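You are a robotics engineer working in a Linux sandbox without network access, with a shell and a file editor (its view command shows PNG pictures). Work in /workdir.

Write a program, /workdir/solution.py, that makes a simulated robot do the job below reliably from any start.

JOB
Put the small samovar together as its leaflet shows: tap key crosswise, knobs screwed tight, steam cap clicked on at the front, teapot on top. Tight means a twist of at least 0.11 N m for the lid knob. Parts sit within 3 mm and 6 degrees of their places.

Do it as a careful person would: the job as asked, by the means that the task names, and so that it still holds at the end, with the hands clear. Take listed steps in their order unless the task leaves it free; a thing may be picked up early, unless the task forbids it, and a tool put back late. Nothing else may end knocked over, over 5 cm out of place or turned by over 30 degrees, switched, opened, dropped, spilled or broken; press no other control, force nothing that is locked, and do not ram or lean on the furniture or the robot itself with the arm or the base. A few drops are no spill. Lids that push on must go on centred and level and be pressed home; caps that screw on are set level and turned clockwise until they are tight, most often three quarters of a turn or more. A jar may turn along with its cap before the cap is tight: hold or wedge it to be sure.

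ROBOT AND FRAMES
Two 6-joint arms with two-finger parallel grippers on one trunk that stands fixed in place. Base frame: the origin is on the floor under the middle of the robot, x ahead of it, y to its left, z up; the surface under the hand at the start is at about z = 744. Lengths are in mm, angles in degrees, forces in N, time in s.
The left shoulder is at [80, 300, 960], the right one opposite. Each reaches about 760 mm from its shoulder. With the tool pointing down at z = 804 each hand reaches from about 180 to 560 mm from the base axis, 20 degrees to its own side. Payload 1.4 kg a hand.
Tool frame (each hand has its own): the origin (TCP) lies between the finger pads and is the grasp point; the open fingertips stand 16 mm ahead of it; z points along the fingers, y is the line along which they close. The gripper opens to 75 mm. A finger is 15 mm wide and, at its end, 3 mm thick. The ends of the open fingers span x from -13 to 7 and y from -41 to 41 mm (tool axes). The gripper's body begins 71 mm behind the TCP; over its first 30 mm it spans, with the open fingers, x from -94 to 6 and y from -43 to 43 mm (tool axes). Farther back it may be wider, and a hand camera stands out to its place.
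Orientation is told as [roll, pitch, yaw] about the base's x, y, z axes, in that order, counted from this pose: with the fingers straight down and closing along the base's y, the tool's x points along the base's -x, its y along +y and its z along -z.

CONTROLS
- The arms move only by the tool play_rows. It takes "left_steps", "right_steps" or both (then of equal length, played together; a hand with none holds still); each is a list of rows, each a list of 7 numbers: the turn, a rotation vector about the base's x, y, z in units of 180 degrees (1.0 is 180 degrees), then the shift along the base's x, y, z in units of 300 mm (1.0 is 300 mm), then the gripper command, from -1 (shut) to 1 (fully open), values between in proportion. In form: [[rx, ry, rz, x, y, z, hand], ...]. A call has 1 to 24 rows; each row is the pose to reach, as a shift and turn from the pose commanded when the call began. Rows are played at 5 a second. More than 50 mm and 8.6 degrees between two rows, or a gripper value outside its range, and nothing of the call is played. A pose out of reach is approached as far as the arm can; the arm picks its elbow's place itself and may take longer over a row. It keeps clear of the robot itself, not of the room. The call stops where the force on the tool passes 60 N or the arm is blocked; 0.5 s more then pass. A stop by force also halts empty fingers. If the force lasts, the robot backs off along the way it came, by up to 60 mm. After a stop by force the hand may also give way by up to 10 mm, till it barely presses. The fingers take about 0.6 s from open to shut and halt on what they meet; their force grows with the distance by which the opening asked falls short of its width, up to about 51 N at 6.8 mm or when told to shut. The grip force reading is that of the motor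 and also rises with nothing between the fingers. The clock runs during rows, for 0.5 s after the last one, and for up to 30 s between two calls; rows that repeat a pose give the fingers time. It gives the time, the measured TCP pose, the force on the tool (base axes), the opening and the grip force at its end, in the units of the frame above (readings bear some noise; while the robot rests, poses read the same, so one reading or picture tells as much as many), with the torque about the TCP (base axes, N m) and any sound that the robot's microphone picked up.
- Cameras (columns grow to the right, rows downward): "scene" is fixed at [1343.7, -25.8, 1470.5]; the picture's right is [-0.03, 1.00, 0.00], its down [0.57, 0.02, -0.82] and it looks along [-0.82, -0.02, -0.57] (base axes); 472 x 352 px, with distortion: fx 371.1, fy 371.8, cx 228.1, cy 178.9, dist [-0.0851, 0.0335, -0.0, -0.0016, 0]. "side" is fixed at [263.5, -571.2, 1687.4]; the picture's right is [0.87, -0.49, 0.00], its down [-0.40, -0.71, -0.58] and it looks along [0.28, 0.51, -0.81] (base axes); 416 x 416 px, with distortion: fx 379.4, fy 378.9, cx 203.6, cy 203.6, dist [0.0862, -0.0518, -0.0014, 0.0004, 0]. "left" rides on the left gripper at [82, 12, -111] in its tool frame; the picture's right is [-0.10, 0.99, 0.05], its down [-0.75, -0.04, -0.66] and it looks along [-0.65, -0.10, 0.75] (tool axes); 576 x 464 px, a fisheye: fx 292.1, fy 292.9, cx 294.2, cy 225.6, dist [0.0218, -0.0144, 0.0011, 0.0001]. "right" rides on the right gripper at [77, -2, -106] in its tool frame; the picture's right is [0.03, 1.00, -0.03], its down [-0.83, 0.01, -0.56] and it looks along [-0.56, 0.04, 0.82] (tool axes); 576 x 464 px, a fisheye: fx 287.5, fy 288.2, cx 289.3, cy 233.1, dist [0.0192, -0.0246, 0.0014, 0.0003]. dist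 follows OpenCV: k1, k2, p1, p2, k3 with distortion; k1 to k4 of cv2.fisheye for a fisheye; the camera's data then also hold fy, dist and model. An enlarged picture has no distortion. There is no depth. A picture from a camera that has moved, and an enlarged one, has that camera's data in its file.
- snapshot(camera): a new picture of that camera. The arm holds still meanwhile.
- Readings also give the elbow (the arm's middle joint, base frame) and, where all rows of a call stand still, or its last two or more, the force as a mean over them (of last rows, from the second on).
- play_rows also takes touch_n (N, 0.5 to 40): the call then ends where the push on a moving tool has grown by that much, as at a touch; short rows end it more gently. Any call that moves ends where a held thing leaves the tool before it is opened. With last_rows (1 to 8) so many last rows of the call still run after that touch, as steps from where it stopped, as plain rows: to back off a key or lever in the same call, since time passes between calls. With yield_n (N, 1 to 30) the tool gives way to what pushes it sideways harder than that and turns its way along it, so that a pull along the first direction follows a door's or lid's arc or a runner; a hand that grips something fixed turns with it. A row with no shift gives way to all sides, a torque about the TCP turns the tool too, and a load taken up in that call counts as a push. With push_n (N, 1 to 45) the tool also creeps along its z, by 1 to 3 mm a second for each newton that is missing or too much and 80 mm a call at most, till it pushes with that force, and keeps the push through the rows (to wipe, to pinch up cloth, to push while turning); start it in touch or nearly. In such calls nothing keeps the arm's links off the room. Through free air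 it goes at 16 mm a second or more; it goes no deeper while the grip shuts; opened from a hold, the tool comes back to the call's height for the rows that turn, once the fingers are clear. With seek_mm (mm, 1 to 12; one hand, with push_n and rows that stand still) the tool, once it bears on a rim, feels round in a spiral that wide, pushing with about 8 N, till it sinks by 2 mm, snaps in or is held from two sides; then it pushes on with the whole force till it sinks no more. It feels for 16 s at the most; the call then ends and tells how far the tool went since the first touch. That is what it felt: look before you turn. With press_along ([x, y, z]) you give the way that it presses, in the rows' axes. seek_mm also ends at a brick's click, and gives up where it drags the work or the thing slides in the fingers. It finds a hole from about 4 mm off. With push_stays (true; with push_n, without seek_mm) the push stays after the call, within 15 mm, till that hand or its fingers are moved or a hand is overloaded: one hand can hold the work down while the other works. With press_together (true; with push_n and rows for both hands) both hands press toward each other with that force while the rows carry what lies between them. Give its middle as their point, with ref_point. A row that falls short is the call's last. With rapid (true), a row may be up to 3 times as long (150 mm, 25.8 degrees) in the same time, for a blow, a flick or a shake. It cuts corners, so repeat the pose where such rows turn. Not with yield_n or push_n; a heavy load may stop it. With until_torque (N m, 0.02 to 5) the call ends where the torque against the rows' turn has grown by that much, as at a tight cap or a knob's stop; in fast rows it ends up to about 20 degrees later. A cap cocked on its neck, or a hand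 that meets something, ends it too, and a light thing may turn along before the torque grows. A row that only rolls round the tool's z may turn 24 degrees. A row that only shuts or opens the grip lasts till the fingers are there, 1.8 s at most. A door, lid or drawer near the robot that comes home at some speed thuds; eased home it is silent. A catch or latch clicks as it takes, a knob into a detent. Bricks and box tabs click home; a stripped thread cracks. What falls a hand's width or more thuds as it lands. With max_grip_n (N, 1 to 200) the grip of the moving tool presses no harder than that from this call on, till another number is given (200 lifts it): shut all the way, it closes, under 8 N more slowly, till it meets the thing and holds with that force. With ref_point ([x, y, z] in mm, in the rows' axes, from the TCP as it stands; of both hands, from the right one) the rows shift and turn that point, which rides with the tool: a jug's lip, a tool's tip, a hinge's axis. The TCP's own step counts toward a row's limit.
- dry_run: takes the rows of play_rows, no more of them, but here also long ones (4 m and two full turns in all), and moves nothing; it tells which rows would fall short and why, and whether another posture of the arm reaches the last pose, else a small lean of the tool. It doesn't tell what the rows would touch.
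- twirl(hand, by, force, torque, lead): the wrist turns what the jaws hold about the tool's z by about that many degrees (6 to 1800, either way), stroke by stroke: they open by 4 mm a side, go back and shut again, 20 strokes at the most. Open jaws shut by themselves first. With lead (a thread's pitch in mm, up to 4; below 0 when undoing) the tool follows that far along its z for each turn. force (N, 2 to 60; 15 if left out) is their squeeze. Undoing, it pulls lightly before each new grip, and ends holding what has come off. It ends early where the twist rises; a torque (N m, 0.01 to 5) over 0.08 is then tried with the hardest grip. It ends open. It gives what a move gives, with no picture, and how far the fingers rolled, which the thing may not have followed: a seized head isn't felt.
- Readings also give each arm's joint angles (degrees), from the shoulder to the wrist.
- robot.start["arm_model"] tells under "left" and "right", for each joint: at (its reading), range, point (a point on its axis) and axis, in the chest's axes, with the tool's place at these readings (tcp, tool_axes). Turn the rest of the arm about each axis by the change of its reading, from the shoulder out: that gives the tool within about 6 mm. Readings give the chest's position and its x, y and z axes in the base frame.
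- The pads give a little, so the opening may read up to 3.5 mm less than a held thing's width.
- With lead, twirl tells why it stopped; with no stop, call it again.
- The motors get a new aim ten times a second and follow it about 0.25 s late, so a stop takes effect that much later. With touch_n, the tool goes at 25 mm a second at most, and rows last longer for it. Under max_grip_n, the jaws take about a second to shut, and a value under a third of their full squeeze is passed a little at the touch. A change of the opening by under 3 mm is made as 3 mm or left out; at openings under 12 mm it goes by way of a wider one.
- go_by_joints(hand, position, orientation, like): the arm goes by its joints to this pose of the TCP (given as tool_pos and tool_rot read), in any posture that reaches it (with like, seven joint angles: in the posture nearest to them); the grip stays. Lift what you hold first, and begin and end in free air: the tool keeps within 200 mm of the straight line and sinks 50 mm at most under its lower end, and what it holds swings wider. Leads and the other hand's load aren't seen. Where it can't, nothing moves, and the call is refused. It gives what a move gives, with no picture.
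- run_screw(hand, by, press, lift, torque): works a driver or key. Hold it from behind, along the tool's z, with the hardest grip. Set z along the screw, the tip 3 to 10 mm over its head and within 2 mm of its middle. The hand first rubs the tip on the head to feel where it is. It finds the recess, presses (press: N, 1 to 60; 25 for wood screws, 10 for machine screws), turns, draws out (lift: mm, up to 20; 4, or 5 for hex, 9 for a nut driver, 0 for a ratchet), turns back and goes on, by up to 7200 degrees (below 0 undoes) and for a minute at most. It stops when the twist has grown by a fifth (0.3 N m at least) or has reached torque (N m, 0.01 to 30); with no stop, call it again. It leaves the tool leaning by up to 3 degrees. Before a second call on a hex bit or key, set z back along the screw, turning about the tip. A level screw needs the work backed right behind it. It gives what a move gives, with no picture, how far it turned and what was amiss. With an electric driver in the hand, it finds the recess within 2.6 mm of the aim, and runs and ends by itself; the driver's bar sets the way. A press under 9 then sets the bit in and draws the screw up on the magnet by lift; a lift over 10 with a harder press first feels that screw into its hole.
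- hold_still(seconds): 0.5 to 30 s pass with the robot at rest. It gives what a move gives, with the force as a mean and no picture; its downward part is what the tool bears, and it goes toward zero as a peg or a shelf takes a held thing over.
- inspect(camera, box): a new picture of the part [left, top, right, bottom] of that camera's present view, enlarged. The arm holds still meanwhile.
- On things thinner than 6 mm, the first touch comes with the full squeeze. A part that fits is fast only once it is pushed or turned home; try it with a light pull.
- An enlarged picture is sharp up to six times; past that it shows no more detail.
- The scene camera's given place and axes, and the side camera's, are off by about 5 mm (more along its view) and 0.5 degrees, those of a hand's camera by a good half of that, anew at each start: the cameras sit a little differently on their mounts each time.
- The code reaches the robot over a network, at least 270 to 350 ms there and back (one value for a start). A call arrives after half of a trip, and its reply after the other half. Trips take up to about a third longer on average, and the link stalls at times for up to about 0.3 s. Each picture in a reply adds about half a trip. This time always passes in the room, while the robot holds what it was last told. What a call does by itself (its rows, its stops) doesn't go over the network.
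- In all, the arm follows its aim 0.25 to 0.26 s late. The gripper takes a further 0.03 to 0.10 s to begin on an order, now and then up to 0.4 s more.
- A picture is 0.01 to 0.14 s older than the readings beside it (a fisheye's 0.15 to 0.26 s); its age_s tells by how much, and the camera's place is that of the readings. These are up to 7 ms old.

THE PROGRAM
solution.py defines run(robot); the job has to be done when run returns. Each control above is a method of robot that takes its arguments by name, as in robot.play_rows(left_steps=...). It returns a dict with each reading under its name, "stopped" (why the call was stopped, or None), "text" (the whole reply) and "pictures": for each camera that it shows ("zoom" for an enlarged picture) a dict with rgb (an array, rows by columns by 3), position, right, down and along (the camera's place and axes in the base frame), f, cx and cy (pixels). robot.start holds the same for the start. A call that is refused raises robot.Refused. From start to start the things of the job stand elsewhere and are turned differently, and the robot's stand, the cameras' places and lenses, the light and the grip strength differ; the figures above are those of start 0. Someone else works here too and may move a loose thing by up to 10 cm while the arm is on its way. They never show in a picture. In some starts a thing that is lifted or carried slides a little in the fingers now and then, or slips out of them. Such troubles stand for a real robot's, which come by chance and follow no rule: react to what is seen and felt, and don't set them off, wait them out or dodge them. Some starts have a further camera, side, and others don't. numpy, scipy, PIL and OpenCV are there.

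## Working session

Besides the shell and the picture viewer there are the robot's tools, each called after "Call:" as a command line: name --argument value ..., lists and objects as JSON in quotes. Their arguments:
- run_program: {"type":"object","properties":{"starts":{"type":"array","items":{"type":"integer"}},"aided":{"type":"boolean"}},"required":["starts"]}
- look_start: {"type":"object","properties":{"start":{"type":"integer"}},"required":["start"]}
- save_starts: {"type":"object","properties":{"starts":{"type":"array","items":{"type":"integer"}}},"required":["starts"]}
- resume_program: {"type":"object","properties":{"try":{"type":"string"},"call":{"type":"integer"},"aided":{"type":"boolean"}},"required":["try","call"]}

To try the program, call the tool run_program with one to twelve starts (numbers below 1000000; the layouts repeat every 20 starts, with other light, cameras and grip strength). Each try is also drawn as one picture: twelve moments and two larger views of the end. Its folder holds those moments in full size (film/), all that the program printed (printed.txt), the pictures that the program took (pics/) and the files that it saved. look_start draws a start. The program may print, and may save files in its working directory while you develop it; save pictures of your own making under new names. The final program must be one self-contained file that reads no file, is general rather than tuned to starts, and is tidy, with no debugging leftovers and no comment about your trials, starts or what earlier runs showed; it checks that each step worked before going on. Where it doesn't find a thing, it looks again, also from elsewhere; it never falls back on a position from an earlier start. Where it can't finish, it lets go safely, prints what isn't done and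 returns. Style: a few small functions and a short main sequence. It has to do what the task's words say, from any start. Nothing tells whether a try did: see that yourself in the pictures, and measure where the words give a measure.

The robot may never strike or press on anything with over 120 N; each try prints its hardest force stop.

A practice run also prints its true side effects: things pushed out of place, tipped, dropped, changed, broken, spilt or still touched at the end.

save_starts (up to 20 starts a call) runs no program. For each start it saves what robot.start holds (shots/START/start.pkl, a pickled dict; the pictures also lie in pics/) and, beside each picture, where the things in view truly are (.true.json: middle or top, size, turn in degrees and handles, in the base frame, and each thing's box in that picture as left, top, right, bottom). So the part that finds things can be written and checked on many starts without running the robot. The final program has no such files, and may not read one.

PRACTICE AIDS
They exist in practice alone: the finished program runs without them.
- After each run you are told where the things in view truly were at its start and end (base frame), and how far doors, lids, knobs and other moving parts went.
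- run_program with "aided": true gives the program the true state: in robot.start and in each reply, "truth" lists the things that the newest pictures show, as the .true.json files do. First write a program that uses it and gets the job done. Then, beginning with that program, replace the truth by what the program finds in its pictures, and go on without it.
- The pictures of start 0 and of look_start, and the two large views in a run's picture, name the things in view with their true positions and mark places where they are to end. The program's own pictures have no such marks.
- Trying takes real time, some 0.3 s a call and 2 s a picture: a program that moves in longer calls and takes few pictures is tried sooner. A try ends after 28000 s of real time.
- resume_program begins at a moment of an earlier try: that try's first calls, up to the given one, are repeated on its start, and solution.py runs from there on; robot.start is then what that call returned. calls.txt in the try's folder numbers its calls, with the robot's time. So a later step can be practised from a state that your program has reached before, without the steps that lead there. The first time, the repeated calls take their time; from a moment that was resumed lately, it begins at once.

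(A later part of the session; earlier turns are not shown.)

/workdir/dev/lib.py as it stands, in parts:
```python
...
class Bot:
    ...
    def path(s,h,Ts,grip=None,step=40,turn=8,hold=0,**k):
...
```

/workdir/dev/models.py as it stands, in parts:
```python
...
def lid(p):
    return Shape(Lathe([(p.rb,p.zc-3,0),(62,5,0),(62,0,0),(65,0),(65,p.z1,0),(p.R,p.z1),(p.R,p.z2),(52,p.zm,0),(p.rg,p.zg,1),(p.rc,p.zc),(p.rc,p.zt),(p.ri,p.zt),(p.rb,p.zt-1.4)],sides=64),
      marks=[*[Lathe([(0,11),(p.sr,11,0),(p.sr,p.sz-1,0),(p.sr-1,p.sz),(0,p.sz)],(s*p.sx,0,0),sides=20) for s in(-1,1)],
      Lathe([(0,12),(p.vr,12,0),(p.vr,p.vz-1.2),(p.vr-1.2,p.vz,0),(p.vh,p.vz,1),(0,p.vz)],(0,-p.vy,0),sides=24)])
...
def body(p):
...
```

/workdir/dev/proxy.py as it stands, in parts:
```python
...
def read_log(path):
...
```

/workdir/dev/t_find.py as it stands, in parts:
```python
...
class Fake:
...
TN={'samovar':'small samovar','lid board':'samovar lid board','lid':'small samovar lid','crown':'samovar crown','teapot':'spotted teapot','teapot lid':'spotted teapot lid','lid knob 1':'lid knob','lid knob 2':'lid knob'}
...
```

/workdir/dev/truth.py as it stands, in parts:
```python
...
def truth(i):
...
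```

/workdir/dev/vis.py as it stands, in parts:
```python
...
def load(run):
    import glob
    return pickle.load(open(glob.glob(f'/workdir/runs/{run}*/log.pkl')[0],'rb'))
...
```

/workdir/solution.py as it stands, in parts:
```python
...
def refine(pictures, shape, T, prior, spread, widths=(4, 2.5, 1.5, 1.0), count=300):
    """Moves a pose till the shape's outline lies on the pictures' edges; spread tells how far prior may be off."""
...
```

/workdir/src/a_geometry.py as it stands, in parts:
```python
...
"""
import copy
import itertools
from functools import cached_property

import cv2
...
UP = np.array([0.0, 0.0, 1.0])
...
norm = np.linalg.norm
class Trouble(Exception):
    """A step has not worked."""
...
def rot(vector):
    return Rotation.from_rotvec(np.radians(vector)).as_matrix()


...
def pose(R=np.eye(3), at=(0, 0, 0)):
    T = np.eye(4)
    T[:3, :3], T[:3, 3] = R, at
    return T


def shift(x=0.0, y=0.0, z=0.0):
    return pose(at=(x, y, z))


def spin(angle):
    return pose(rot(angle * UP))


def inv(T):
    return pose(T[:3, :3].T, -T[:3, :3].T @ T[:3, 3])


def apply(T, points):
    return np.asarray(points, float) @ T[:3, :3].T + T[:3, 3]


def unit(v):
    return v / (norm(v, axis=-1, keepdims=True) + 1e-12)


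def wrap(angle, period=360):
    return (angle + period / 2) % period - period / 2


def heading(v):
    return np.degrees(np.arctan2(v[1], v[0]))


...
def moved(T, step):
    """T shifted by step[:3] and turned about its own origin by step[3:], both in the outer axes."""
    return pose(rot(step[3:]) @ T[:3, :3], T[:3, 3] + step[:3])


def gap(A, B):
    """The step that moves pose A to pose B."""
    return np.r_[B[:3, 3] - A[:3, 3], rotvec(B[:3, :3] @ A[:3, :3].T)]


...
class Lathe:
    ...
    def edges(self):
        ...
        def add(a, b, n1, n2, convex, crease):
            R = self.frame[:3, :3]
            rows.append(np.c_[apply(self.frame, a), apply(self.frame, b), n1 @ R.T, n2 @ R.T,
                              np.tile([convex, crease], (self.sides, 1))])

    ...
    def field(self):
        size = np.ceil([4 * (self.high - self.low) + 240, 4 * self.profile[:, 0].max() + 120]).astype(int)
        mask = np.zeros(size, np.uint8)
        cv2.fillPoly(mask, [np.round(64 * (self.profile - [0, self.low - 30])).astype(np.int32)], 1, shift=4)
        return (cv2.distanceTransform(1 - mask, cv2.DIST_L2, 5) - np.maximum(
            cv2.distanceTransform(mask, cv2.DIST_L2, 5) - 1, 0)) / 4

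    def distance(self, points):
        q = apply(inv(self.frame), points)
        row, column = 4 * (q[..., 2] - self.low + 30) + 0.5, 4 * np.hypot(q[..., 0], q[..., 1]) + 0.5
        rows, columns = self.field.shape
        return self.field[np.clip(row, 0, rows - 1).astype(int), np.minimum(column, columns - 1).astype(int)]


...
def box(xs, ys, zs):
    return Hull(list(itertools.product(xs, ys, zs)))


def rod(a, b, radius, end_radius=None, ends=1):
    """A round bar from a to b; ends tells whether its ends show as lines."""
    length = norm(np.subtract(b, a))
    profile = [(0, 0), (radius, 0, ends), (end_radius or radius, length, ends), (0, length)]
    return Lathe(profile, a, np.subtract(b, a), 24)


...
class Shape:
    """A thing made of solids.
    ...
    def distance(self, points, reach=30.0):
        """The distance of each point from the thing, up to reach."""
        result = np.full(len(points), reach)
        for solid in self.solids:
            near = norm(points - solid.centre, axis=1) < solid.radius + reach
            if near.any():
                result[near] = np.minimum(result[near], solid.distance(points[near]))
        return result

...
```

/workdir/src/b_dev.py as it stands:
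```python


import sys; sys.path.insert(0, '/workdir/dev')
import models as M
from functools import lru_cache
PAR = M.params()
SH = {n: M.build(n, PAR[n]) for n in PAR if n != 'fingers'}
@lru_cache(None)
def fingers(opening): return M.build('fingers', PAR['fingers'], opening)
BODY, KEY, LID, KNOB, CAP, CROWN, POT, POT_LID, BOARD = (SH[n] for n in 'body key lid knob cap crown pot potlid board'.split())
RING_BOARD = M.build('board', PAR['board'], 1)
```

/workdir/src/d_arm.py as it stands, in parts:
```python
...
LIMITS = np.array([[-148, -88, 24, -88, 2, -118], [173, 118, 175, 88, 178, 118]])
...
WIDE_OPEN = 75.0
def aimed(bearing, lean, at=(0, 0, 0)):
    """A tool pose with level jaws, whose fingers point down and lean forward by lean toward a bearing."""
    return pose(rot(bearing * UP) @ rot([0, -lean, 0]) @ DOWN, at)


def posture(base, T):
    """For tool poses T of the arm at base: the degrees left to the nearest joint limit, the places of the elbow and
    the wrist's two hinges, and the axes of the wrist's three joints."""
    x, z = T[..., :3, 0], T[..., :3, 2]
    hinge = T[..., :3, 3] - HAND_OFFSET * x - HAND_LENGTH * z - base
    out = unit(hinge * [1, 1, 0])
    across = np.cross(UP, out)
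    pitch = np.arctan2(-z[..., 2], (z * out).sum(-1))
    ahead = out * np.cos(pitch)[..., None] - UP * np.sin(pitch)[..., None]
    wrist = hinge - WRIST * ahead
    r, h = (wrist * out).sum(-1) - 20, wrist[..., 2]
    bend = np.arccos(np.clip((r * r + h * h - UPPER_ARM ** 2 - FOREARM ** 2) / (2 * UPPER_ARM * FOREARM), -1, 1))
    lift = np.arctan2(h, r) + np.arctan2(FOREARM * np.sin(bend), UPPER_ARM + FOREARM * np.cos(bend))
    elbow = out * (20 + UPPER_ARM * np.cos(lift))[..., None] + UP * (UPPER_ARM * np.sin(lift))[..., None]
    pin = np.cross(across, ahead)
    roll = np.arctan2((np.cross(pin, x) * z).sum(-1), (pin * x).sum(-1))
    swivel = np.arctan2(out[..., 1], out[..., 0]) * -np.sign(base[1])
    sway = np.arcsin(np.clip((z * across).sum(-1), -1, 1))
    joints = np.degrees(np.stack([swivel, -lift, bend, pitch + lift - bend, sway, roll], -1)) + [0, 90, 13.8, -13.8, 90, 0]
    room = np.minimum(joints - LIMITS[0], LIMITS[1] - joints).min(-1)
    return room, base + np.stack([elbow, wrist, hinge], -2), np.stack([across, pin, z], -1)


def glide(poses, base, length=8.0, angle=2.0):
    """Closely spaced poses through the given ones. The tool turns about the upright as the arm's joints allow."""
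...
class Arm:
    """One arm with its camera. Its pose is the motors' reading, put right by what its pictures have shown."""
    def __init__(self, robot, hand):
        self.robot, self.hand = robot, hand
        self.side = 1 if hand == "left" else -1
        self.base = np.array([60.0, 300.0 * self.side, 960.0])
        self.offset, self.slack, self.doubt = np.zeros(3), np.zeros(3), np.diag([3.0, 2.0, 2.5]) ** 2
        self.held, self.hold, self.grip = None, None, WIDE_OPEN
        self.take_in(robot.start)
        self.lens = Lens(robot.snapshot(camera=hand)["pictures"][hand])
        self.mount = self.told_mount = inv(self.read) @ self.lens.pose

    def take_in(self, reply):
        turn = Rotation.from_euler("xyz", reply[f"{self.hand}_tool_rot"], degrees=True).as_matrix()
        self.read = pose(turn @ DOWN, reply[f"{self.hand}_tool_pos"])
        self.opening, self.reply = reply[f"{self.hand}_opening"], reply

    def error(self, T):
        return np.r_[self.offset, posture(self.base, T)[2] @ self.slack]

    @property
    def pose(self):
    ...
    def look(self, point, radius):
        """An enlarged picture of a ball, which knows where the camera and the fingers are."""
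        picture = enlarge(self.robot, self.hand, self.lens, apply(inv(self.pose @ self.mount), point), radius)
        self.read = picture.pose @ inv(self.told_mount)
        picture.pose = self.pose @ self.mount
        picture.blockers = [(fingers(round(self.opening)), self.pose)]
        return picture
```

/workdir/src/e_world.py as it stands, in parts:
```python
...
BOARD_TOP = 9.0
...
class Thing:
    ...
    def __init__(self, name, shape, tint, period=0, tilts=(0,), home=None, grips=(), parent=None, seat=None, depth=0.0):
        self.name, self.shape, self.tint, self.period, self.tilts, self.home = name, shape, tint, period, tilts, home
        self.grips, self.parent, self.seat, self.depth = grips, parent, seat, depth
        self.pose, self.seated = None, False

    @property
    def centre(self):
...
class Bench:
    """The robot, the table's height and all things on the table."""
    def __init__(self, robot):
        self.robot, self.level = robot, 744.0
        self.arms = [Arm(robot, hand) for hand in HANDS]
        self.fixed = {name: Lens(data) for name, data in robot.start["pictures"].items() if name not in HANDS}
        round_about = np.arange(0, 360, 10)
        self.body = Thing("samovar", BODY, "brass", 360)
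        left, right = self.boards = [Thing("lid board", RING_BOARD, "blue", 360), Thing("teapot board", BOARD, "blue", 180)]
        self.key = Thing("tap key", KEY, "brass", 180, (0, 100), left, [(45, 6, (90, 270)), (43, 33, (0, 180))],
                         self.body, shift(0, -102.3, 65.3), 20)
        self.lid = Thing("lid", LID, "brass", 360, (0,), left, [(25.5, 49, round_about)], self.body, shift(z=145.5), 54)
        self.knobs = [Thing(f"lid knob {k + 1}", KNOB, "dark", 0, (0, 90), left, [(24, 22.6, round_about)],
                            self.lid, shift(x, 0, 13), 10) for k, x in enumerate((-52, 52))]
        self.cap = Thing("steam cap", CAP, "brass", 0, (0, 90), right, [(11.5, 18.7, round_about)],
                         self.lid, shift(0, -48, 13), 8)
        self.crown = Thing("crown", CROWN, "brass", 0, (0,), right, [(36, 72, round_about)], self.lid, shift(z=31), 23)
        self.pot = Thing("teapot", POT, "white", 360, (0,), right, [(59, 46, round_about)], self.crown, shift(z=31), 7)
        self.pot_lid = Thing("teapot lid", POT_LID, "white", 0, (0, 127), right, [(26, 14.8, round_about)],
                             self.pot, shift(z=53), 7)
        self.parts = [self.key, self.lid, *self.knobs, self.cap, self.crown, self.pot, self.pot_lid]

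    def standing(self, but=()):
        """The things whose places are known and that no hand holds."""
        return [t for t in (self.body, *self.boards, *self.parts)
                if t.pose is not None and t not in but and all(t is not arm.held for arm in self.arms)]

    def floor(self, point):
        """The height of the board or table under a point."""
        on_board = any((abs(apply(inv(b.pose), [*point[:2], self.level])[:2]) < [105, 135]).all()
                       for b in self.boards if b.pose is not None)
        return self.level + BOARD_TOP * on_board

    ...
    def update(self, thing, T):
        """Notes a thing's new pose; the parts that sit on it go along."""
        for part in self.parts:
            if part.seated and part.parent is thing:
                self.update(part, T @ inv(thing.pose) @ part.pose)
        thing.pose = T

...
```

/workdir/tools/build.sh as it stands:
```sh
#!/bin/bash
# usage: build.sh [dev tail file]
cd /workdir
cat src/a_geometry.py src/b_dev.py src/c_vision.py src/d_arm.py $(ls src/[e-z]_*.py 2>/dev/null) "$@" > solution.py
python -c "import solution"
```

```bash
cd /workdir && python - <<'E'
import re
p='src/a_geometry.py'; s=open(p).read()
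s=s.replace('''        rows, columns = self.field.shape
        return self.field[np.clip(row, 0, rows - 1).astype(int), np.minimum(column, columns - 1).astype(int)]
''','''        i, k = np.clip(row, 0, self.field.shape[0] - 1), np.minimum(column, self.field.shape[1] - 1)
        return self.field[i.astype(int), k.astype(int)] + np.maximum(abs(row - i), column - k) / 4
''')
s=s.replace('''import copy
import itertools
''','''import copy
import heapq
import itertools
''').replace("from functools import cached_property","from functools import cached_property, lru_cache")
s=s.replace('''        result = np.full(len(points), reach)
''','''        result = np.full(len(points), float(reach))
''')
s=s.replace('''def gap(A, B):''','''def raised(T, height):
    return shift(z=height) @ T


def gap(A, B):''')
open(p,'w').write(s)
p='src/d_arm.py'; s=open(p).read()
s=s.replace('''    room = np.minimum(joints - LIMITS[0], LIMITS[1] - joints).min(-1)
''','''    room = np.minimum((joints - LIMITS[0]) * [1, 1, 0.5, 1, 1, 1], LIMITS[1] - joints).min(-1)
''')
s=s.replace('''        self.mount = self.told_mount = inv(self.read) @ self.lens.pose
''','''        self.mount = self.told_mount = inv(self.read) @ self.lens.pose
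        self.find_fingers()

    def find_fingers(self):
        """Puts the camera's place on the hand right by where it sees the fingers."""
        picture = self.look(self.pose[:3, 3], 55)
        (shape, T), = picture.blockers
        picture.blockers = []
        fit = refine([picture], shape, T, T, [3, 3, 3, 0.2, 0.2, 0.2], (6, 4, 2.5, 1.5, 1, 0.7))
        self.mount = inv(fit.pose) @ T @ self.mount
''')
open(p,'w').write(s)
E
cat > src/f_plan.py <<'E'


# ---------------------------------------------------------------- planning

LEANS = np.arange(-70, 101, 5)
PLAY = 14.0
TRUNK = Shape(box((-130, 150), (-420, 420), (880, 920)), rod((0, 0, 900), (0, 0, 1500), 45),
              *[rod((60, y, 900), (60, y, 1020), 55) for y in (-300, 300)])


@lru_cache(None)
def hand_balls(opening):
    """Rows of (x, y, z, radius) that cover the hand, with a margin that grows away from the fingertips."""
    balls = [(-44, 0, z, 35) for z in (-100, -133, -166)] + [(x, 5, -122, 12) for x in (0, 25, 50, 70)] + [(88, 5, -116, 21)]
    balls += [(x, y * max(27, opening / 2 + 5), -69, 19) for x in (-78, -44, -10) for y in (-1, -0.33, 0.33, 1)]
    for z, back, thick, count in [(14, -7, 3, 3), (8, -12, 4, 3), (0, -19, 5, 4), (-13, -30, 7, 4), (-28, -47, 12, 4),
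                                  (-46, -80, 19, 5)]:
        balls += [(x, side * (opening + thick) / 2, z, thick / 2)
                  for x in np.linspace(back + thick / 2, 5.5 - thick / 2, count) for side in (-1, 1)]
    balls = np.array(balls, float)
    balls[:, 3] += 0.03 * norm(balls[:, :3], axis=1)
    return balls


def distance_of(points, radii, obstacles):
    """For each row of balls: how far the nearest one is from the obstacles, up to 30 mm."""
    result = np.full(points.shape[:2], 30.0)
    for shape, T in obstacles:
        near = np.nonzero(norm(points - apply(T, shape.centre), axis=2) < shape.radius + 30 + radii)
        if len(near[0]):
            distance = shape.distance(apply(inv(T), points[near]), 75) - radii[near[1]]
            result[near] = np.minimum(result[near], distance)
    return result.min(1)


def clearance(bench, arm, poses, opening, obstacles, load=None):
    """For each tool pose: how far the arm and its load keep from the obstacles, and how far from the table."""
    balls = hand_balls(round(opening))
    if load:
        balls = np.vstack([balls, np.c_[apply(arm.hold, load.shape.balls[:, :3]), load.shape.balls[:, 3]]])
    points = balls[:, :3] @ poses[:, :3, :3].transpose(0, 2, 1) + poses[:, None, :3, 3]
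    links = [[0.75, 0.25, 0], [0.5, 0.5, 0], [0.25, 0.75, 0], [0, 1, 0], [0, 0.5, 0.5]] @ posture(arm.base, poses)[1]
    points, radii = np.concatenate([points, links], 1), np.r_[balls[:, 3], np.full(5, 42.0)]
    return np.c_[distance_of(points, radii, obstacles), (points[..., 2] - radii).min(1) - bench.level]


def route(bench, arm, goal):
    """A clear path from the tool to a goal, through poses drawn at random where the straight way is barred."""
    obstacles, rng = bench.obstacles(), bench.rng
    if arm.held is bench.key and not bench.lid.seated:
        obstacles.append((Shape(rod((0, 0, 100), (0, 0, 500), 50)), bench.body.pose))

    def apart(poses, T):
        cosine = ((poses[..., :3, :3] * T[:3, :3]).sum((-1, -2)) - 1) / 2
        return np.hypot(norm(poses[..., :3, 3] - T[:3, 3], axis=-1), 120 * np.arccos(np.clip(cosine, -1, 1)))

    def margins(poses):
        return np.c_[clearance(bench, arm, poses, arm.opening, obstacles, arm.held), posture(arm.base, poses)[0]]

    def free(poses):
        near_ends = [m - 1.5 + apart(poses, T)[:, None] * [0.12, 0.25, 0.02] for m, T in zip(at_ends, ends)]
        return (margins(poses) >= np.minimum(np.minimum(*near_ends), [18, 75, 4])).all(1)

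    def drawn():
        T, spread = straight[int(np.clip(rng.uniform(-0.3, 1.3), 0, 0.999) * len(straight))], rng.uniform(15, 110)
        at = T[:3, 3] + spread * (rng.normal(size=3) + 0.7 * UP)
        if rng.random() < 0.3:
            return aimed(heading(at - arm.base) + rng.normal(0, 25), rng.uniform(10, 70), at)
        return pose(T[:3, :3] @ rot([0, rng.normal(0, 0.2 * spread), 0]), at)

    ends = np.array([arm.pose, goal])
    at_ends, straight = margins(ends), glide(ends, arm.base)
    if free(straight).all():
        return straight
    for count in (150, 500):
        nodes = np.array([drawn() for _ in range(count)])
        nodes = np.concatenate([ends, nodes[free(nodes)]])
        to_go, queue, reached = apart(nodes, goal), [(0.0, 0.0, 0, [])], set()
        for _ in range(5 * count):
            while queue and queue[0][2] in reached:
                heapq.heappop(queue)
            if not queue:
                break
            _, length, k, before = heapq.heappop(queue)
            if before and not free(glide(nodes[[before[-1], k]], arm.base, 12, 5)).all():
                continue
            if k == 1:
                return glide(nodes[before + [k]], arm.base)
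            reached.add(k)
            for i, step in enumerate(apart(nodes, nodes[k])):
                heapq.heappush(queue, (length + step + 1.3 * to_go[i], length + step, i, before + [k]))
    raise Trouble("no clear way for the arm")


@lru_cache(None)
def grasps(thing):
    """The kinds of grasp, as rows of (width, lean, cost), and for each kind the tool's poses in the thing's frame."""
    kinds, poses = [], []
    for (height, width, turns), depth, lean in itertools.product(thing.grips, thing.pad_depths, LEANS):
        kinds.append((width, lean, ((lean - 25) / 40) ** 2 + (depth - thing.pad_depths[0]) / 3))
        poses.append([aimed(turn, lean, height * UP) @ shift(1.5, 0, -depth) for turn in turns])
    return np.array(kinds), np.array(poses)


def backed_off(T, width, distance):
    """Tool poses drawn back from a grasp: sideways where the thing leaves the fingers no play, else up and back."""
    way = UP - T[..., :3, 2] if width + PLAY / 2 < WIDE_OPEN else 0.5 * UP + unit(T[..., :3, 0] * [1, 1, 0])
    T = T.copy()
    T[..., :3, 3] += distance * unit(way)
    return T


def awkwardness(bench, arm, thing, T, tools, width, rise):
    """How awkward it is to come to a thing at pose T, or to raise it from there, with each of some tool poses."""
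    stops = np.stack([tools, backed_off(tools, width, 22), backed_off(tools, width, 55), raised(tools, rise)], 1)
    room = posture(arm.base, stops)[0].min(1)
    floor = min(apply(T, thing.shape.corners)[:, 2].min(), bench.level + BOARD_TOP) - bench.level
    opening, cost = min(width + PLAY, WIDE_OPEN), np.full(len(tools), np.inf)
    usable = np.flatnonzero(room > 2)
    usable = usable[clearance(bench, arm, tools[usable], opening, [])[:, 1] > floor - 1]
    if len(usable):
        others = bench.obstacles([thing])
        near = clearance(bench, arm, tools[usable], opening, others + [(thing.shape, T)]) - [0, floor - 2]
        usable, near = usable[near.min(1) > -4], near.min(1)[near.min(1) > -4]
        far = clearance(bench, arm, stops[usable, 1:].reshape(-1, 4, 4), opening, others)[:, 0].reshape(-1, 3)
        clear = np.minimum(near, (far - [1, 6, 1]).min(1))
        sideways = wrap(heading(tools[usable, :3, 1].T) - 90 - heading(T[:3, 3] - arm.base))
        cost[usable] = (np.maximum(20 - room[usable], 0) / 11) ** 2 + (np.maximum(5 - clear, 0) / 3) ** 2 + (sideways / 90) ** 2
    return cost


def grasp_costs(bench, thing, T, rise):
    """The awkwardness of each grasp of a thing at pose T, by arm, kind and turn."""
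    kinds, poses = grasps(thing)
    costs = np.zeros((2, *poses.shape[:2]))
    for (k, arm), width in itertools.product(enumerate(bench.arms), set(kinds[:, 0])):
        tools = T @ poses[kinds[:, 0] == width]
        cost = awkwardness(bench, arm, thing, T, tools.reshape(-1, 4, 4), width, rise)
        costs[k, kinds[:, 0] == width] = cost.reshape(tools.shape[:2])
    return costs


class Move:
    """One carrying of a thing: the arm, its grasp and the grasp's width, and the stopover it leads to, if any."""

    def __init__(self, bench, thing, taking, leaving, stopover=None):
        kinds, poses = grasps(thing)
        costs = taking + (leaving if thing.period == 360 else leaving.min(2, keepdims=True)) + kinds[:, 2:]
        arm, kind, turn = np.unravel_index(costs.argmin(), costs.shape)
        self.cost, self.arm, self.grasp, self.width = costs.min(), bench.arms[arm], poses[kind, turn], kinds[kind, 0]
        self.lean, self.stopover = kinds[kind, 1], stopover


def stopovers(bench, thing):
    """Poses in which a thing may be set down for a new grasp."""
    here, middle = thing.pose, thing.centre
    others = bench.obstacles([thing], with_boards=False)
    turned = [moved(here, np.r_[middle - apply(pose(rot(turn * UP), middle), [0, 0, 0]), 0, 0, turn]) for turn in range(30, 360, 30)]
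    poses = [shift(*(middle - apply(T, thing.shape.centre))) @ T for T in turned if thing.period or here[2, 2] < 0.9]
    if here[2, 2] < 0.9 and thing is not bench.key:
        poses += [pose(at=place) for place in bench.free_places(thing)]
    balls = thing.shape.balls
    poses = [T for T in poses if distance_of(apply(T, balls[:, :3])[None], balls[:, 3], others)[0] > 3]
    if thing is bench.key:
        poses += [thing.goal @ spin(turn) for turn in (-90, -60, -30, 30, 60)]
    return poses


def plan(bench, thing):
    """The next move of a part: to its seat, or to a stopover if no one grasp suits both ends."""
    taking, seating = grasp_costs(bench, thing, thing.pose, 30), grasp_costs(bench, thing, thing.goal, thing.depth + 25)
    best = Move(bench, thing, taking, seating)
    if best.cost > 7:
        for T in stopovers(bench, thing):
            between = grasp_costs(bench, thing, T, 30)
            move = Move(bench, thing, taking, between, T)
            move.cost += Move(bench, thing, between, seating).cost + 3
            best = min(best, move, key=lambda m: m.cost)
    if best.cost > 40:
        raise Trouble("no grasp is in reach")
    return best
E
python - <<'E'
p='/workdir/src/e_world.py'; s=open(p).read()
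s=s.replace('''        self.pose, self.seated = None, False
''','''        self.pose, self.seated = None, False
        self.pad_depths = (9, 13) if len(tilts) > 1 else (9,)
''')
s=s.replace('''        self.robot, self.level = robot, 744.0
''','''        self.robot, self.level, self.rng = robot, 744.0, np.random.default_rng(0)
''')
s=s.replace('''    def floor(self, point):''','''    def obstacles(self, but=(), with_boards=True):
        """Shapes and poses of all that the arms keep clear of."""
        found = [(t.shape, t.pose) for t in self.standing(but) if with_boards or t not in self.boards]
        if not with_boards and self.boards[0].pose is not None:
            found.append((RING, self.boards[0].pose))
        return found + [(TRUNK, np.eye(4))]

    def free_places(self, thing, count=5):
        """Points on a board or on the table near a thing that are far from all other things and from the boards' edges."""
        grid = thing.centre + [(x, y, 0) for x in range(-120, 121, 15) for y in range(-120, 121, 15)]
        grid[:, 2] = [self.floor(p) for p in grid]
        flat = [all(self.floor(p + step) == p[2] for step in 24 * np.r_[np.eye(3), -np.eye(3)]) for p in grid]
        grid = grid[np.array(flat) & (grid[:, 0] > 270)]
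        space = np.min([shape.distance(apply(inv(T), grid + 15 * UP), 60)
                        for shape, T in self.obstacles([thing], with_boards=False)], 0)
        merit, places = np.minimum(space, 60) - 0.15 * norm(grid - thing.centre, axis=1), []
        for point in grid[np.argsort(-merit)]:
            if len(places) < count and all(norm(point - p) > 45 for p in places):
                places.append(point)
        return places

    def floor(self, point):''')
open(p,'w').write(s)
p='/workdir/src/b_dev.py'; s=open(p).read()
s+='''RING = Shape(RING_BOARD.solids[-1])
'''
open(p,'w').write(s)
E
cat > dev/t_plan.py <<'E'
import os; os.environ['OPENBLAS_NUM_THREADS']='1'
import sys; sys.path.insert(0,'/workdir/dev'); sys.path.insert(0,'/workdir')
import solution as S, numpy as np, time, glob, pickle
from truth import truth
from t_find import Fake, TN
S.Arm.find_fingers=lambda s:None
def bench_from_truth(i,seed=0):
    b=S.Bench(Fake(i)); rng=np.random.default_rng(seed+i); T={}
    for j in range(i%20,60,20):
        for k,v in truth(j).items():
            if len(v)>len(T.get(k,[])): T[k]=v
    T.update({k:v for k,v in truth(i).items() if len(v)>=len(T[k])})
    b.level=T['small samovar'][0]['foot_top_z'][0]
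    for th in [b.body,*b.boards,*b.parts]:
        L=T[TN.get(th.name,th.name)]; t=L[-1 if th is b.knobs[1] else 0]; c=np.array(t['centre'],float)
        if t['tilt']<5:
            R=S.rot(t['yaw']*S.UP); p=c-R@(th.shape.centre*[1,1,0]); p[2]=b.level+(t['foot_top_z'][0]-b.level>5)*9
        else:
            R=S.rot(rng.uniform(0,360)*S.UP)@S.rot([t['tilt'],0,0]); p=c-R@th.shape.centre
            p[2]+=b.floor(c)-(th.shape.corners@R[2]+p[2]).min()
        th.pose=S.pose(R,p)
    return b
if __name__=='__main__':
  for i in range(int(sys.argv[1]),20,2):
    b=bench_from_truth(i); t0=time.time(); o=''
    for th in b.parts:
        o+=th.name[-5:].strip()+':'
        for k in range(3):
            try: m=S.plan(b,th)
            except S.Trouble as e: o+='FAIL'; break
            o+=f"{m.arm.hand[0]}{m.lean:.0f}/{m.cost:.0f}"+('>' if m.stopover is not None else '')
            if m.stopover is None: break
            th.pose=m.stopover
        o+=' '; th.pose=th.goal; th.seated=True
    print(i,o,'%.0fs'%(time.time()-t0),flush=True)
E
tools/build.sh && (python dev/t_plan.py 0 & python dev/t_plan.py 1; wait) | sort -n
```

```text
0 p key:l60/8 lid:l35/9>l50/4 nob 1:l-60/9 nob 2:l90/3 m cap:r35/1 crown:r45/5 eapot:r55/1 t lid:r50/1  2s
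1 p key:FAIL lid:l25/2 nob 1:l85/12 nob 2:l70/2 m cap:l35/2 crown:r35/5 eapot:r25/4>r40/1 t lid:r40/1  4s
2 p key:l60/7 lid:l45/11>r50/4 nob 1:r35/0 nob 2:r30/0 m cap:r20/1 crown:r35/5 eapot:r40/0 t lid:r45/1  2s
3 p key:r60/7 lid:l25/3 nob 1:l80/3 nob 2:l25/0 m cap:l20/1 crown:r50/5 eapot:l45/0 t lid:l50/2  2s
4 p key:r60/7 lid:r15/1 nob 1:l70/3 nob 2:r85/3 m cap:r-30/5 crown:r25/5 eapot:r35/1 t lid:r30/0  2s
5 p key:r60/7 lid:l50/11>r50/4 nob 1:r45/0 nob 2:r40/0 m cap:r15/1 crown:r30/5 eapot:r35/0 t lid:r40/1  2s
6 p key:l40/10 lid:l25/2 nob 1:l20/0 nob 2:l60/3 m cap:r15/1 crown:r25/5 eapot:r45/3 t lid:l40/1  3s
7 p key:r25/10>r60/7 lid:l25/2 nob 1:l60/4 nob 2:r40/0 m cap:r15/1 crown:r25/5 eapot:r30/0 t lid:r30/1  4s
8 p key:r35/7>l75/4 lid:l0/8>r50/4 nob 1:l40/0 nob 2:l70/3 m cap:r10/1 crown:r25/5 eapot:r40/1 t lid:r30/1  4s
9 p key:l60/7 lid:l25/2 nob 1:l-60/8 nob 2:l25/0 m cap:r10/2 crown:r25/5 eapot:r25/5 t lid:r30/0  4s
10 p key:r60/7 lid:l20/8>l40/3 nob 1:l65/3 nob 2:l70/2 m cap:l30/1 crown:r45/5 eapot:r25/4>r50/1 t lid:r50/1  4s
11 p key:r60/7 lid:r50/4 nob 1:r35/0 nob 2:r25/0 m cap:r20/1 crown:r30/5 eapot:r40/0 t lid:r40/1  3s
13 p key:r45/7 lid:l20/3 nob 1:l-70/9 nob 2:l-70/9 m cap:l15/1 crown:r40/5 eapot:r50/1 t lid:r50/1  5s
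15 p key:r60/7 lid:l40/6 nob 1:l25/0 nob 2:l30/0 m cap:l20/1 crown:r40/5 eapot:l50/1 t lid:l40/1  3s
17 p key:l40/9 lid:l30/3 nob 1:r35/0 nob 2:r25/0 m cap:r15/1 crown:r30/5 eapot:r25/4>r40/0 t lid:l50/1  5s
19 p key:r35/7>l75/4 lid:l40/9>r50/4 nob 1:l60/2 nob 2:r35/0 m cap:r20/1 crown:r40/5 eapot:r45/2 t lid:r45/1  2sTraceback (most recent call last):
  File "/workdir/dev/t_plan.py", line 25, in <module>
    b=bench_from_truth(i); t0=time.time(); o=''
  File "/workdir/dev/t_plan.py", line 15, in bench_from_truth
    L=T[TN.get(th.name,th.name)]; t=L[-1 if th is b.knobs[1] else 0]; c=np.array(t['centre'],float)
      ~^^^^^^^^^^^^^^^^^^^^^^^^^
KeyError: 'samovar lid board'
```

```bash
cd /workdir && sed -i "s/        L=T\[TN.get(th.name,th.name)\]; /        if TN.get(th.name,th.name) not in T: continue\n        L=T[TN.get(th.name,th.name)]; /; s/        o+=th.name\[-5:\].strip()+':'/        if th.pose is None: continue\n        o+=th.name[-5:].strip()+':'/" dev/t_plan.py && cat > /tmp/a.py <<'E'
import sys; sys.path.insert(0,'/workdir/dev')
from t_plan import *
np.set_printoptions(linewidth=250,precision=0,suppress=True)
for i in (2,1):
    b=bench_from_truth(i); th=b.key; kinds,poses=S.grasps(th)
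    for T,r in((th.pose,30),(th.goal,45)):
        c=S.grasp_costs(b,th,T,r)
        for w in (6,33):
            m=(kinds[:,0]==w)
            for a in (0,1): print(i,w,a,' '.join('%d:%.0f'%(l,x) for l,x in zip(kinds[m,1][:35],np.minimum(c[a][m].min(1)[:35],c[a][m].min(1)[35:]+(99 if i==2 else 0))) if x<50))
E
python /tmp/a.py
```

```text
2 6 0 -5:11
2 6 1 -50:13 -25:12 -20:13
2 33 0 -5:2 0:1 5:0 10:0 15:0 20:0 25:0 30:0 35:0 40:0 45:0 50:0 55:0 60:0
2 33 1 10:1 15:0 20:0 25:0 30:0 35:0 40:0 45:0 50:0 55:0 60:0
2 6 0 
2 6 1 
2 33 0 50:11 55:8 60:7 65:5 70:4 75:3 80:2
2 33 1 -70:3 -65:3 -60:3 -55:4 -50:5 -45:7 -40:8 -20:10 50:9 55:8 60:7 65:5 70:4 75:5
1 6 0 
1 6 1 
1 33 0 
1 33 1 
1 6 0 
1 6 1 
1 33 0 -70:3 -65:3 -60:3 -55:4 -50:5 -45:7 -40:8 -35:11 55:8 60:6 65:5 70:3 75:2 80:3
1 33 1 45:7 50:7 55:6 60:5 65:4 70:2 75:2 80:1
```

```bash
cd /workdir && sed -i 's/\[(45, 6, (90, 270)), (43, 33, (0, 180))\]/[(43, 6, (0, 180)), (43, 33, (90, 270))]/' src/e_world.py && tools/build.sh && python /tmp/a.py;  (python dev/t_plan.py 0 & python dev/t_plan.py 1; wait) | sort -n
```

```text
2 6 0 -5:2 0:1 5:0 10:0 15:0 20:0 25:0 30:0 35:0 40:0 45:0 50:0 55:0 60:0
2 6 1 10:1 15:0 20:0 25:0 30:0 35:0 40:0 45:0 50:0 55:0 60:0
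2 33 0 -5:2 0:1 5:0 10:0 15:0 20:0 25:0 30:0 35:0 40:0 45:0 50:0 55:0 60:3
2 33 1 -50:4 -45:4 -40:4 -35:4 -30:4 -25:4 -20:5 5:2 10:1 15:1 20:0 25:0 30:0 35:0 40:0 45:0 50:0 55:6 60:16
2 6 0 50:3 55:1 60:0 65:0 70:0 75:0 80:0
2 6 1 -70:2 -65:2 -60:2 -55:2 -50:2 -45:2 -40:2 -35:2 -30:2 -25:2 -20:2 -15:2 -10:2 -5:1 0:1 5:1 10:1 15:1 20:1 25:1 30:1 35:1 40:1 45:1 50:1 55:1 60:1 65:1 70:1 75:2
2 33 0 55:1 60:0 65:0 70:0 75:0 80:0
2 33 1 10:6 15:1 20:0 25:0 30:0 35:0 40:0 45:0 50:0 55:0 60:0 65:0 70:0 75:0 80:2
1 6 0 
1 6 1 
1 33 0 95:10 100:10
1 33 1 
1 6 0 -70:2 -65:2 -60:2 -55:2 -50:2 -45:3 -40:3 -35:4 55:2 60:2 65:1 70:1 75:1 80:2
1 6 1 45:1 50:1 55:0 60:0 65:0 70:0 75:0 80:1
1 33 0 
1 33 1 
0 p key:l25/0 lid:l35/9>l50/4 nob 1:l-60/9 nob 2:l90/3 m cap:r35/1 crown:r45/5 eapot:r55/1 t lid:r50/1  2s
1 p key:FAIL lid:l25/2 nob 1:l85/12 nob 2:l70/2 m cap:l35/2 crown:r35/5 eapot:r25/4>r40/1 t lid:r40/1  4s
2 p key:r25/0 lid:l45/11>r50/4 nob 1:r35/0 nob 2:r30/0 m cap:r20/1 crown:r35/5 eapot:r40/0 t lid:r45/1  2s
3 p key:l25/0 lid:l25/3 nob 1:l80/3 nob 2:l25/0 m cap:l20/1 crown:r50/5 eapot:l45/0 t lid:l50/2  2s
4 p key:r25/1 lid:r15/1 nob 1:l70/3 nob 2:r85/3 m cap:r-30/5 crown:r25/5 eapot:r35/1 t lid:r30/0  2s
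5 p key:r25/0 lid:l50/11>r50/4 nob 1:r45/0 nob 2:r40/0 m cap:r15/1 crown:r30/5 eapot:r35/0 t lid:r40/1  2s
6 p key:r20/0 lid:l25/2 nob 1:l20/0 nob 2:l60/3 m cap:r15/1 crown:r25/5 eapot:r45/3 t lid:l40/1  3s
7 p key:l25/0 lid:l25/2 nob 1:l60/4 nob 2:r40/0 m cap:r15/1 crown:r25/5 eapot:r30/0 t lid:r30/1  2s
8 p key:r25/1 lid:l0/8>r50/4 nob 1:l40/0 nob 2:l70/3 m cap:r10/1 crown:r25/5 eapot:r40/1 t lid:r30/1  3s
9 p key:l40/1 lid:l25/2 nob 1:l-60/8 nob 2:l25/0 m cap:r10/2 crown:r25/5 eapot:r25/5 t lid:r30/0  3s
10 p key:l25/0 lid:l20/8>l40/3 nob 1:l65/3 nob 2:l70/2 m cap:l30/1 crown:r45/5 eapot:r25/4>r50/1 t lid:r50/1  4s
11 p key:l40/0 lid:r50/4 nob 1:r35/0 nob 2:r25/0 m cap:r20/1 crown:r30/5 eapot:r40/0 t lid:r40/1  2s
12 p key:r25/1 lid:r40/3 nob 1:l85/3 nob 2:r25/0 m cap:r10/1 crown:r25/5 eapot:r35/0 t lid:r30/1  2s
13 p key:r40/1 lid:l20/3 nob 1:l-70/9 nob 2:l-70/9 m cap:l15/1 crown:r40/5 eapot:r50/1 t lid:r50/1  4s
14 p key:l25/0 lid:l40/3 nob 1:r35/0 nob 2:r25/0 m cap:r10/1 crown:r25/5 eapot:r30/0 t lid:r30/0  3s
15 p key:r45/1 lid:l40/6 nob 1:l25/0 nob 2:l30/0 m cap:l20/1 crown:r40/5 eapot:l50/1 t lid:l40/1  2s
16 p key:l25/0 lid:l25/8>l40/3 nob 1:l35/0 nob 2:l40/0 m cap:r20/1 crown:r25/5 eapot:r25/4>r35/0 t lid:r35/1  4s
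17 p key:l25/0 lid:l30/3 nob 1:r35/0 nob 2:r25/0 m cap:r15/1 crown:r30/5 eapot:r25/4>r40/0 t lid:l50/1  4s
18 p key:l25/0 lid:l40/3 nob 1:r35/0 nob 2:r25/0 m cap:l30/1 crown:r35/5 eapot:r30/0 t lid:r30/1  2s
19 p key:r25/0 lid:l40/9>r50/4 nob 1:l60/2 nob 2:r35/0 m cap:r20/1 crown:r40/5 eapot:r45/2 t lid:r45/1  2s
```

```bash
cd /workdir && head -20 runs/010_start0/calls.txt; python - <<'E'
import sys; sys.path.insert(0,'/workdir/dev')
from proxy import read_log
L=read_log('/workdir/runs/010_start0/log.pks')
print(len(L)); print([ (e['n'],e['call']) for e in L][:8]); print(L[3]['text'][:1500])
import pickle
L=pickle.load(open('/workdir/runs/007_start1/log.pkl','rb')); print(L[0].keys())
E
cat runs/006_start0/printed.txt | head -40
```

```text
1 0.2 s snapshot
2 0.7 s snapshot
3 1.3 s inspect
4 5.2 s play_rows
5 5.6 s inspect
6 9.5 s play_rows
7 9.8 s snapshot
8 10.3 s inspect
9 11.1 s inspect
10 11.6 s inspect
11 12.2 s snapshot
12 12.7 s inspect
13 13.3 s inspect
14 13.9 s inspect
14
[(1, 'snapshot'), (2, 'snapshot'), (3, 'inspect'), (4, 'play_rows'), (5, 'inspect'), (6, 'play_rows'), (7, 'snapshot'), (8, 'inspect')]
time_s: 5.2
left_tool_pos: [229.5, 629.9, 1061.8]
left_tool_rot: [-0.3, -25.2, 64.8]
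left_force: [3.0, 3.3, 3.2]
left_moment: [-0.02, 0.02, 0.03]
left_opening: 75.0
left_grip_force: 0.0
left_joint angles: [-62.7, 10.7, 0.0, 74.9, 69.3, 90.6, 1.8]
left_elbow: [91.8, 361.0, 1219.0]
right_tool_pos: [397.2, -299.4, 882.3]
right_tool_rot: [-0.2, 0.3, 0.4]
right_force: [0.0, 0.3, 0.0]
right_moment: [-0.01, -0.04, -0.01]
right_opening: 75.0
right_grip_force: 0.1
right_joint angles: [0.2, 27.2, 0.0, 93.2, 59.9, 90.2, -0.1]
right_elbow: [200.9, -299.1, 1194.9]
left joints allow a turn about the tool's z of: [120.0, -120.0]
chest position: [-0.1, -0.1, 960.1]
chest axes: [[1.0, 0.0001, 0.0], [-0.0001, 1.0, 0.0], [0.0, 0.0, 1.0]]
dict_keys(['name', 'cam', 'pic', 'st', 'truth', 'box'])
```

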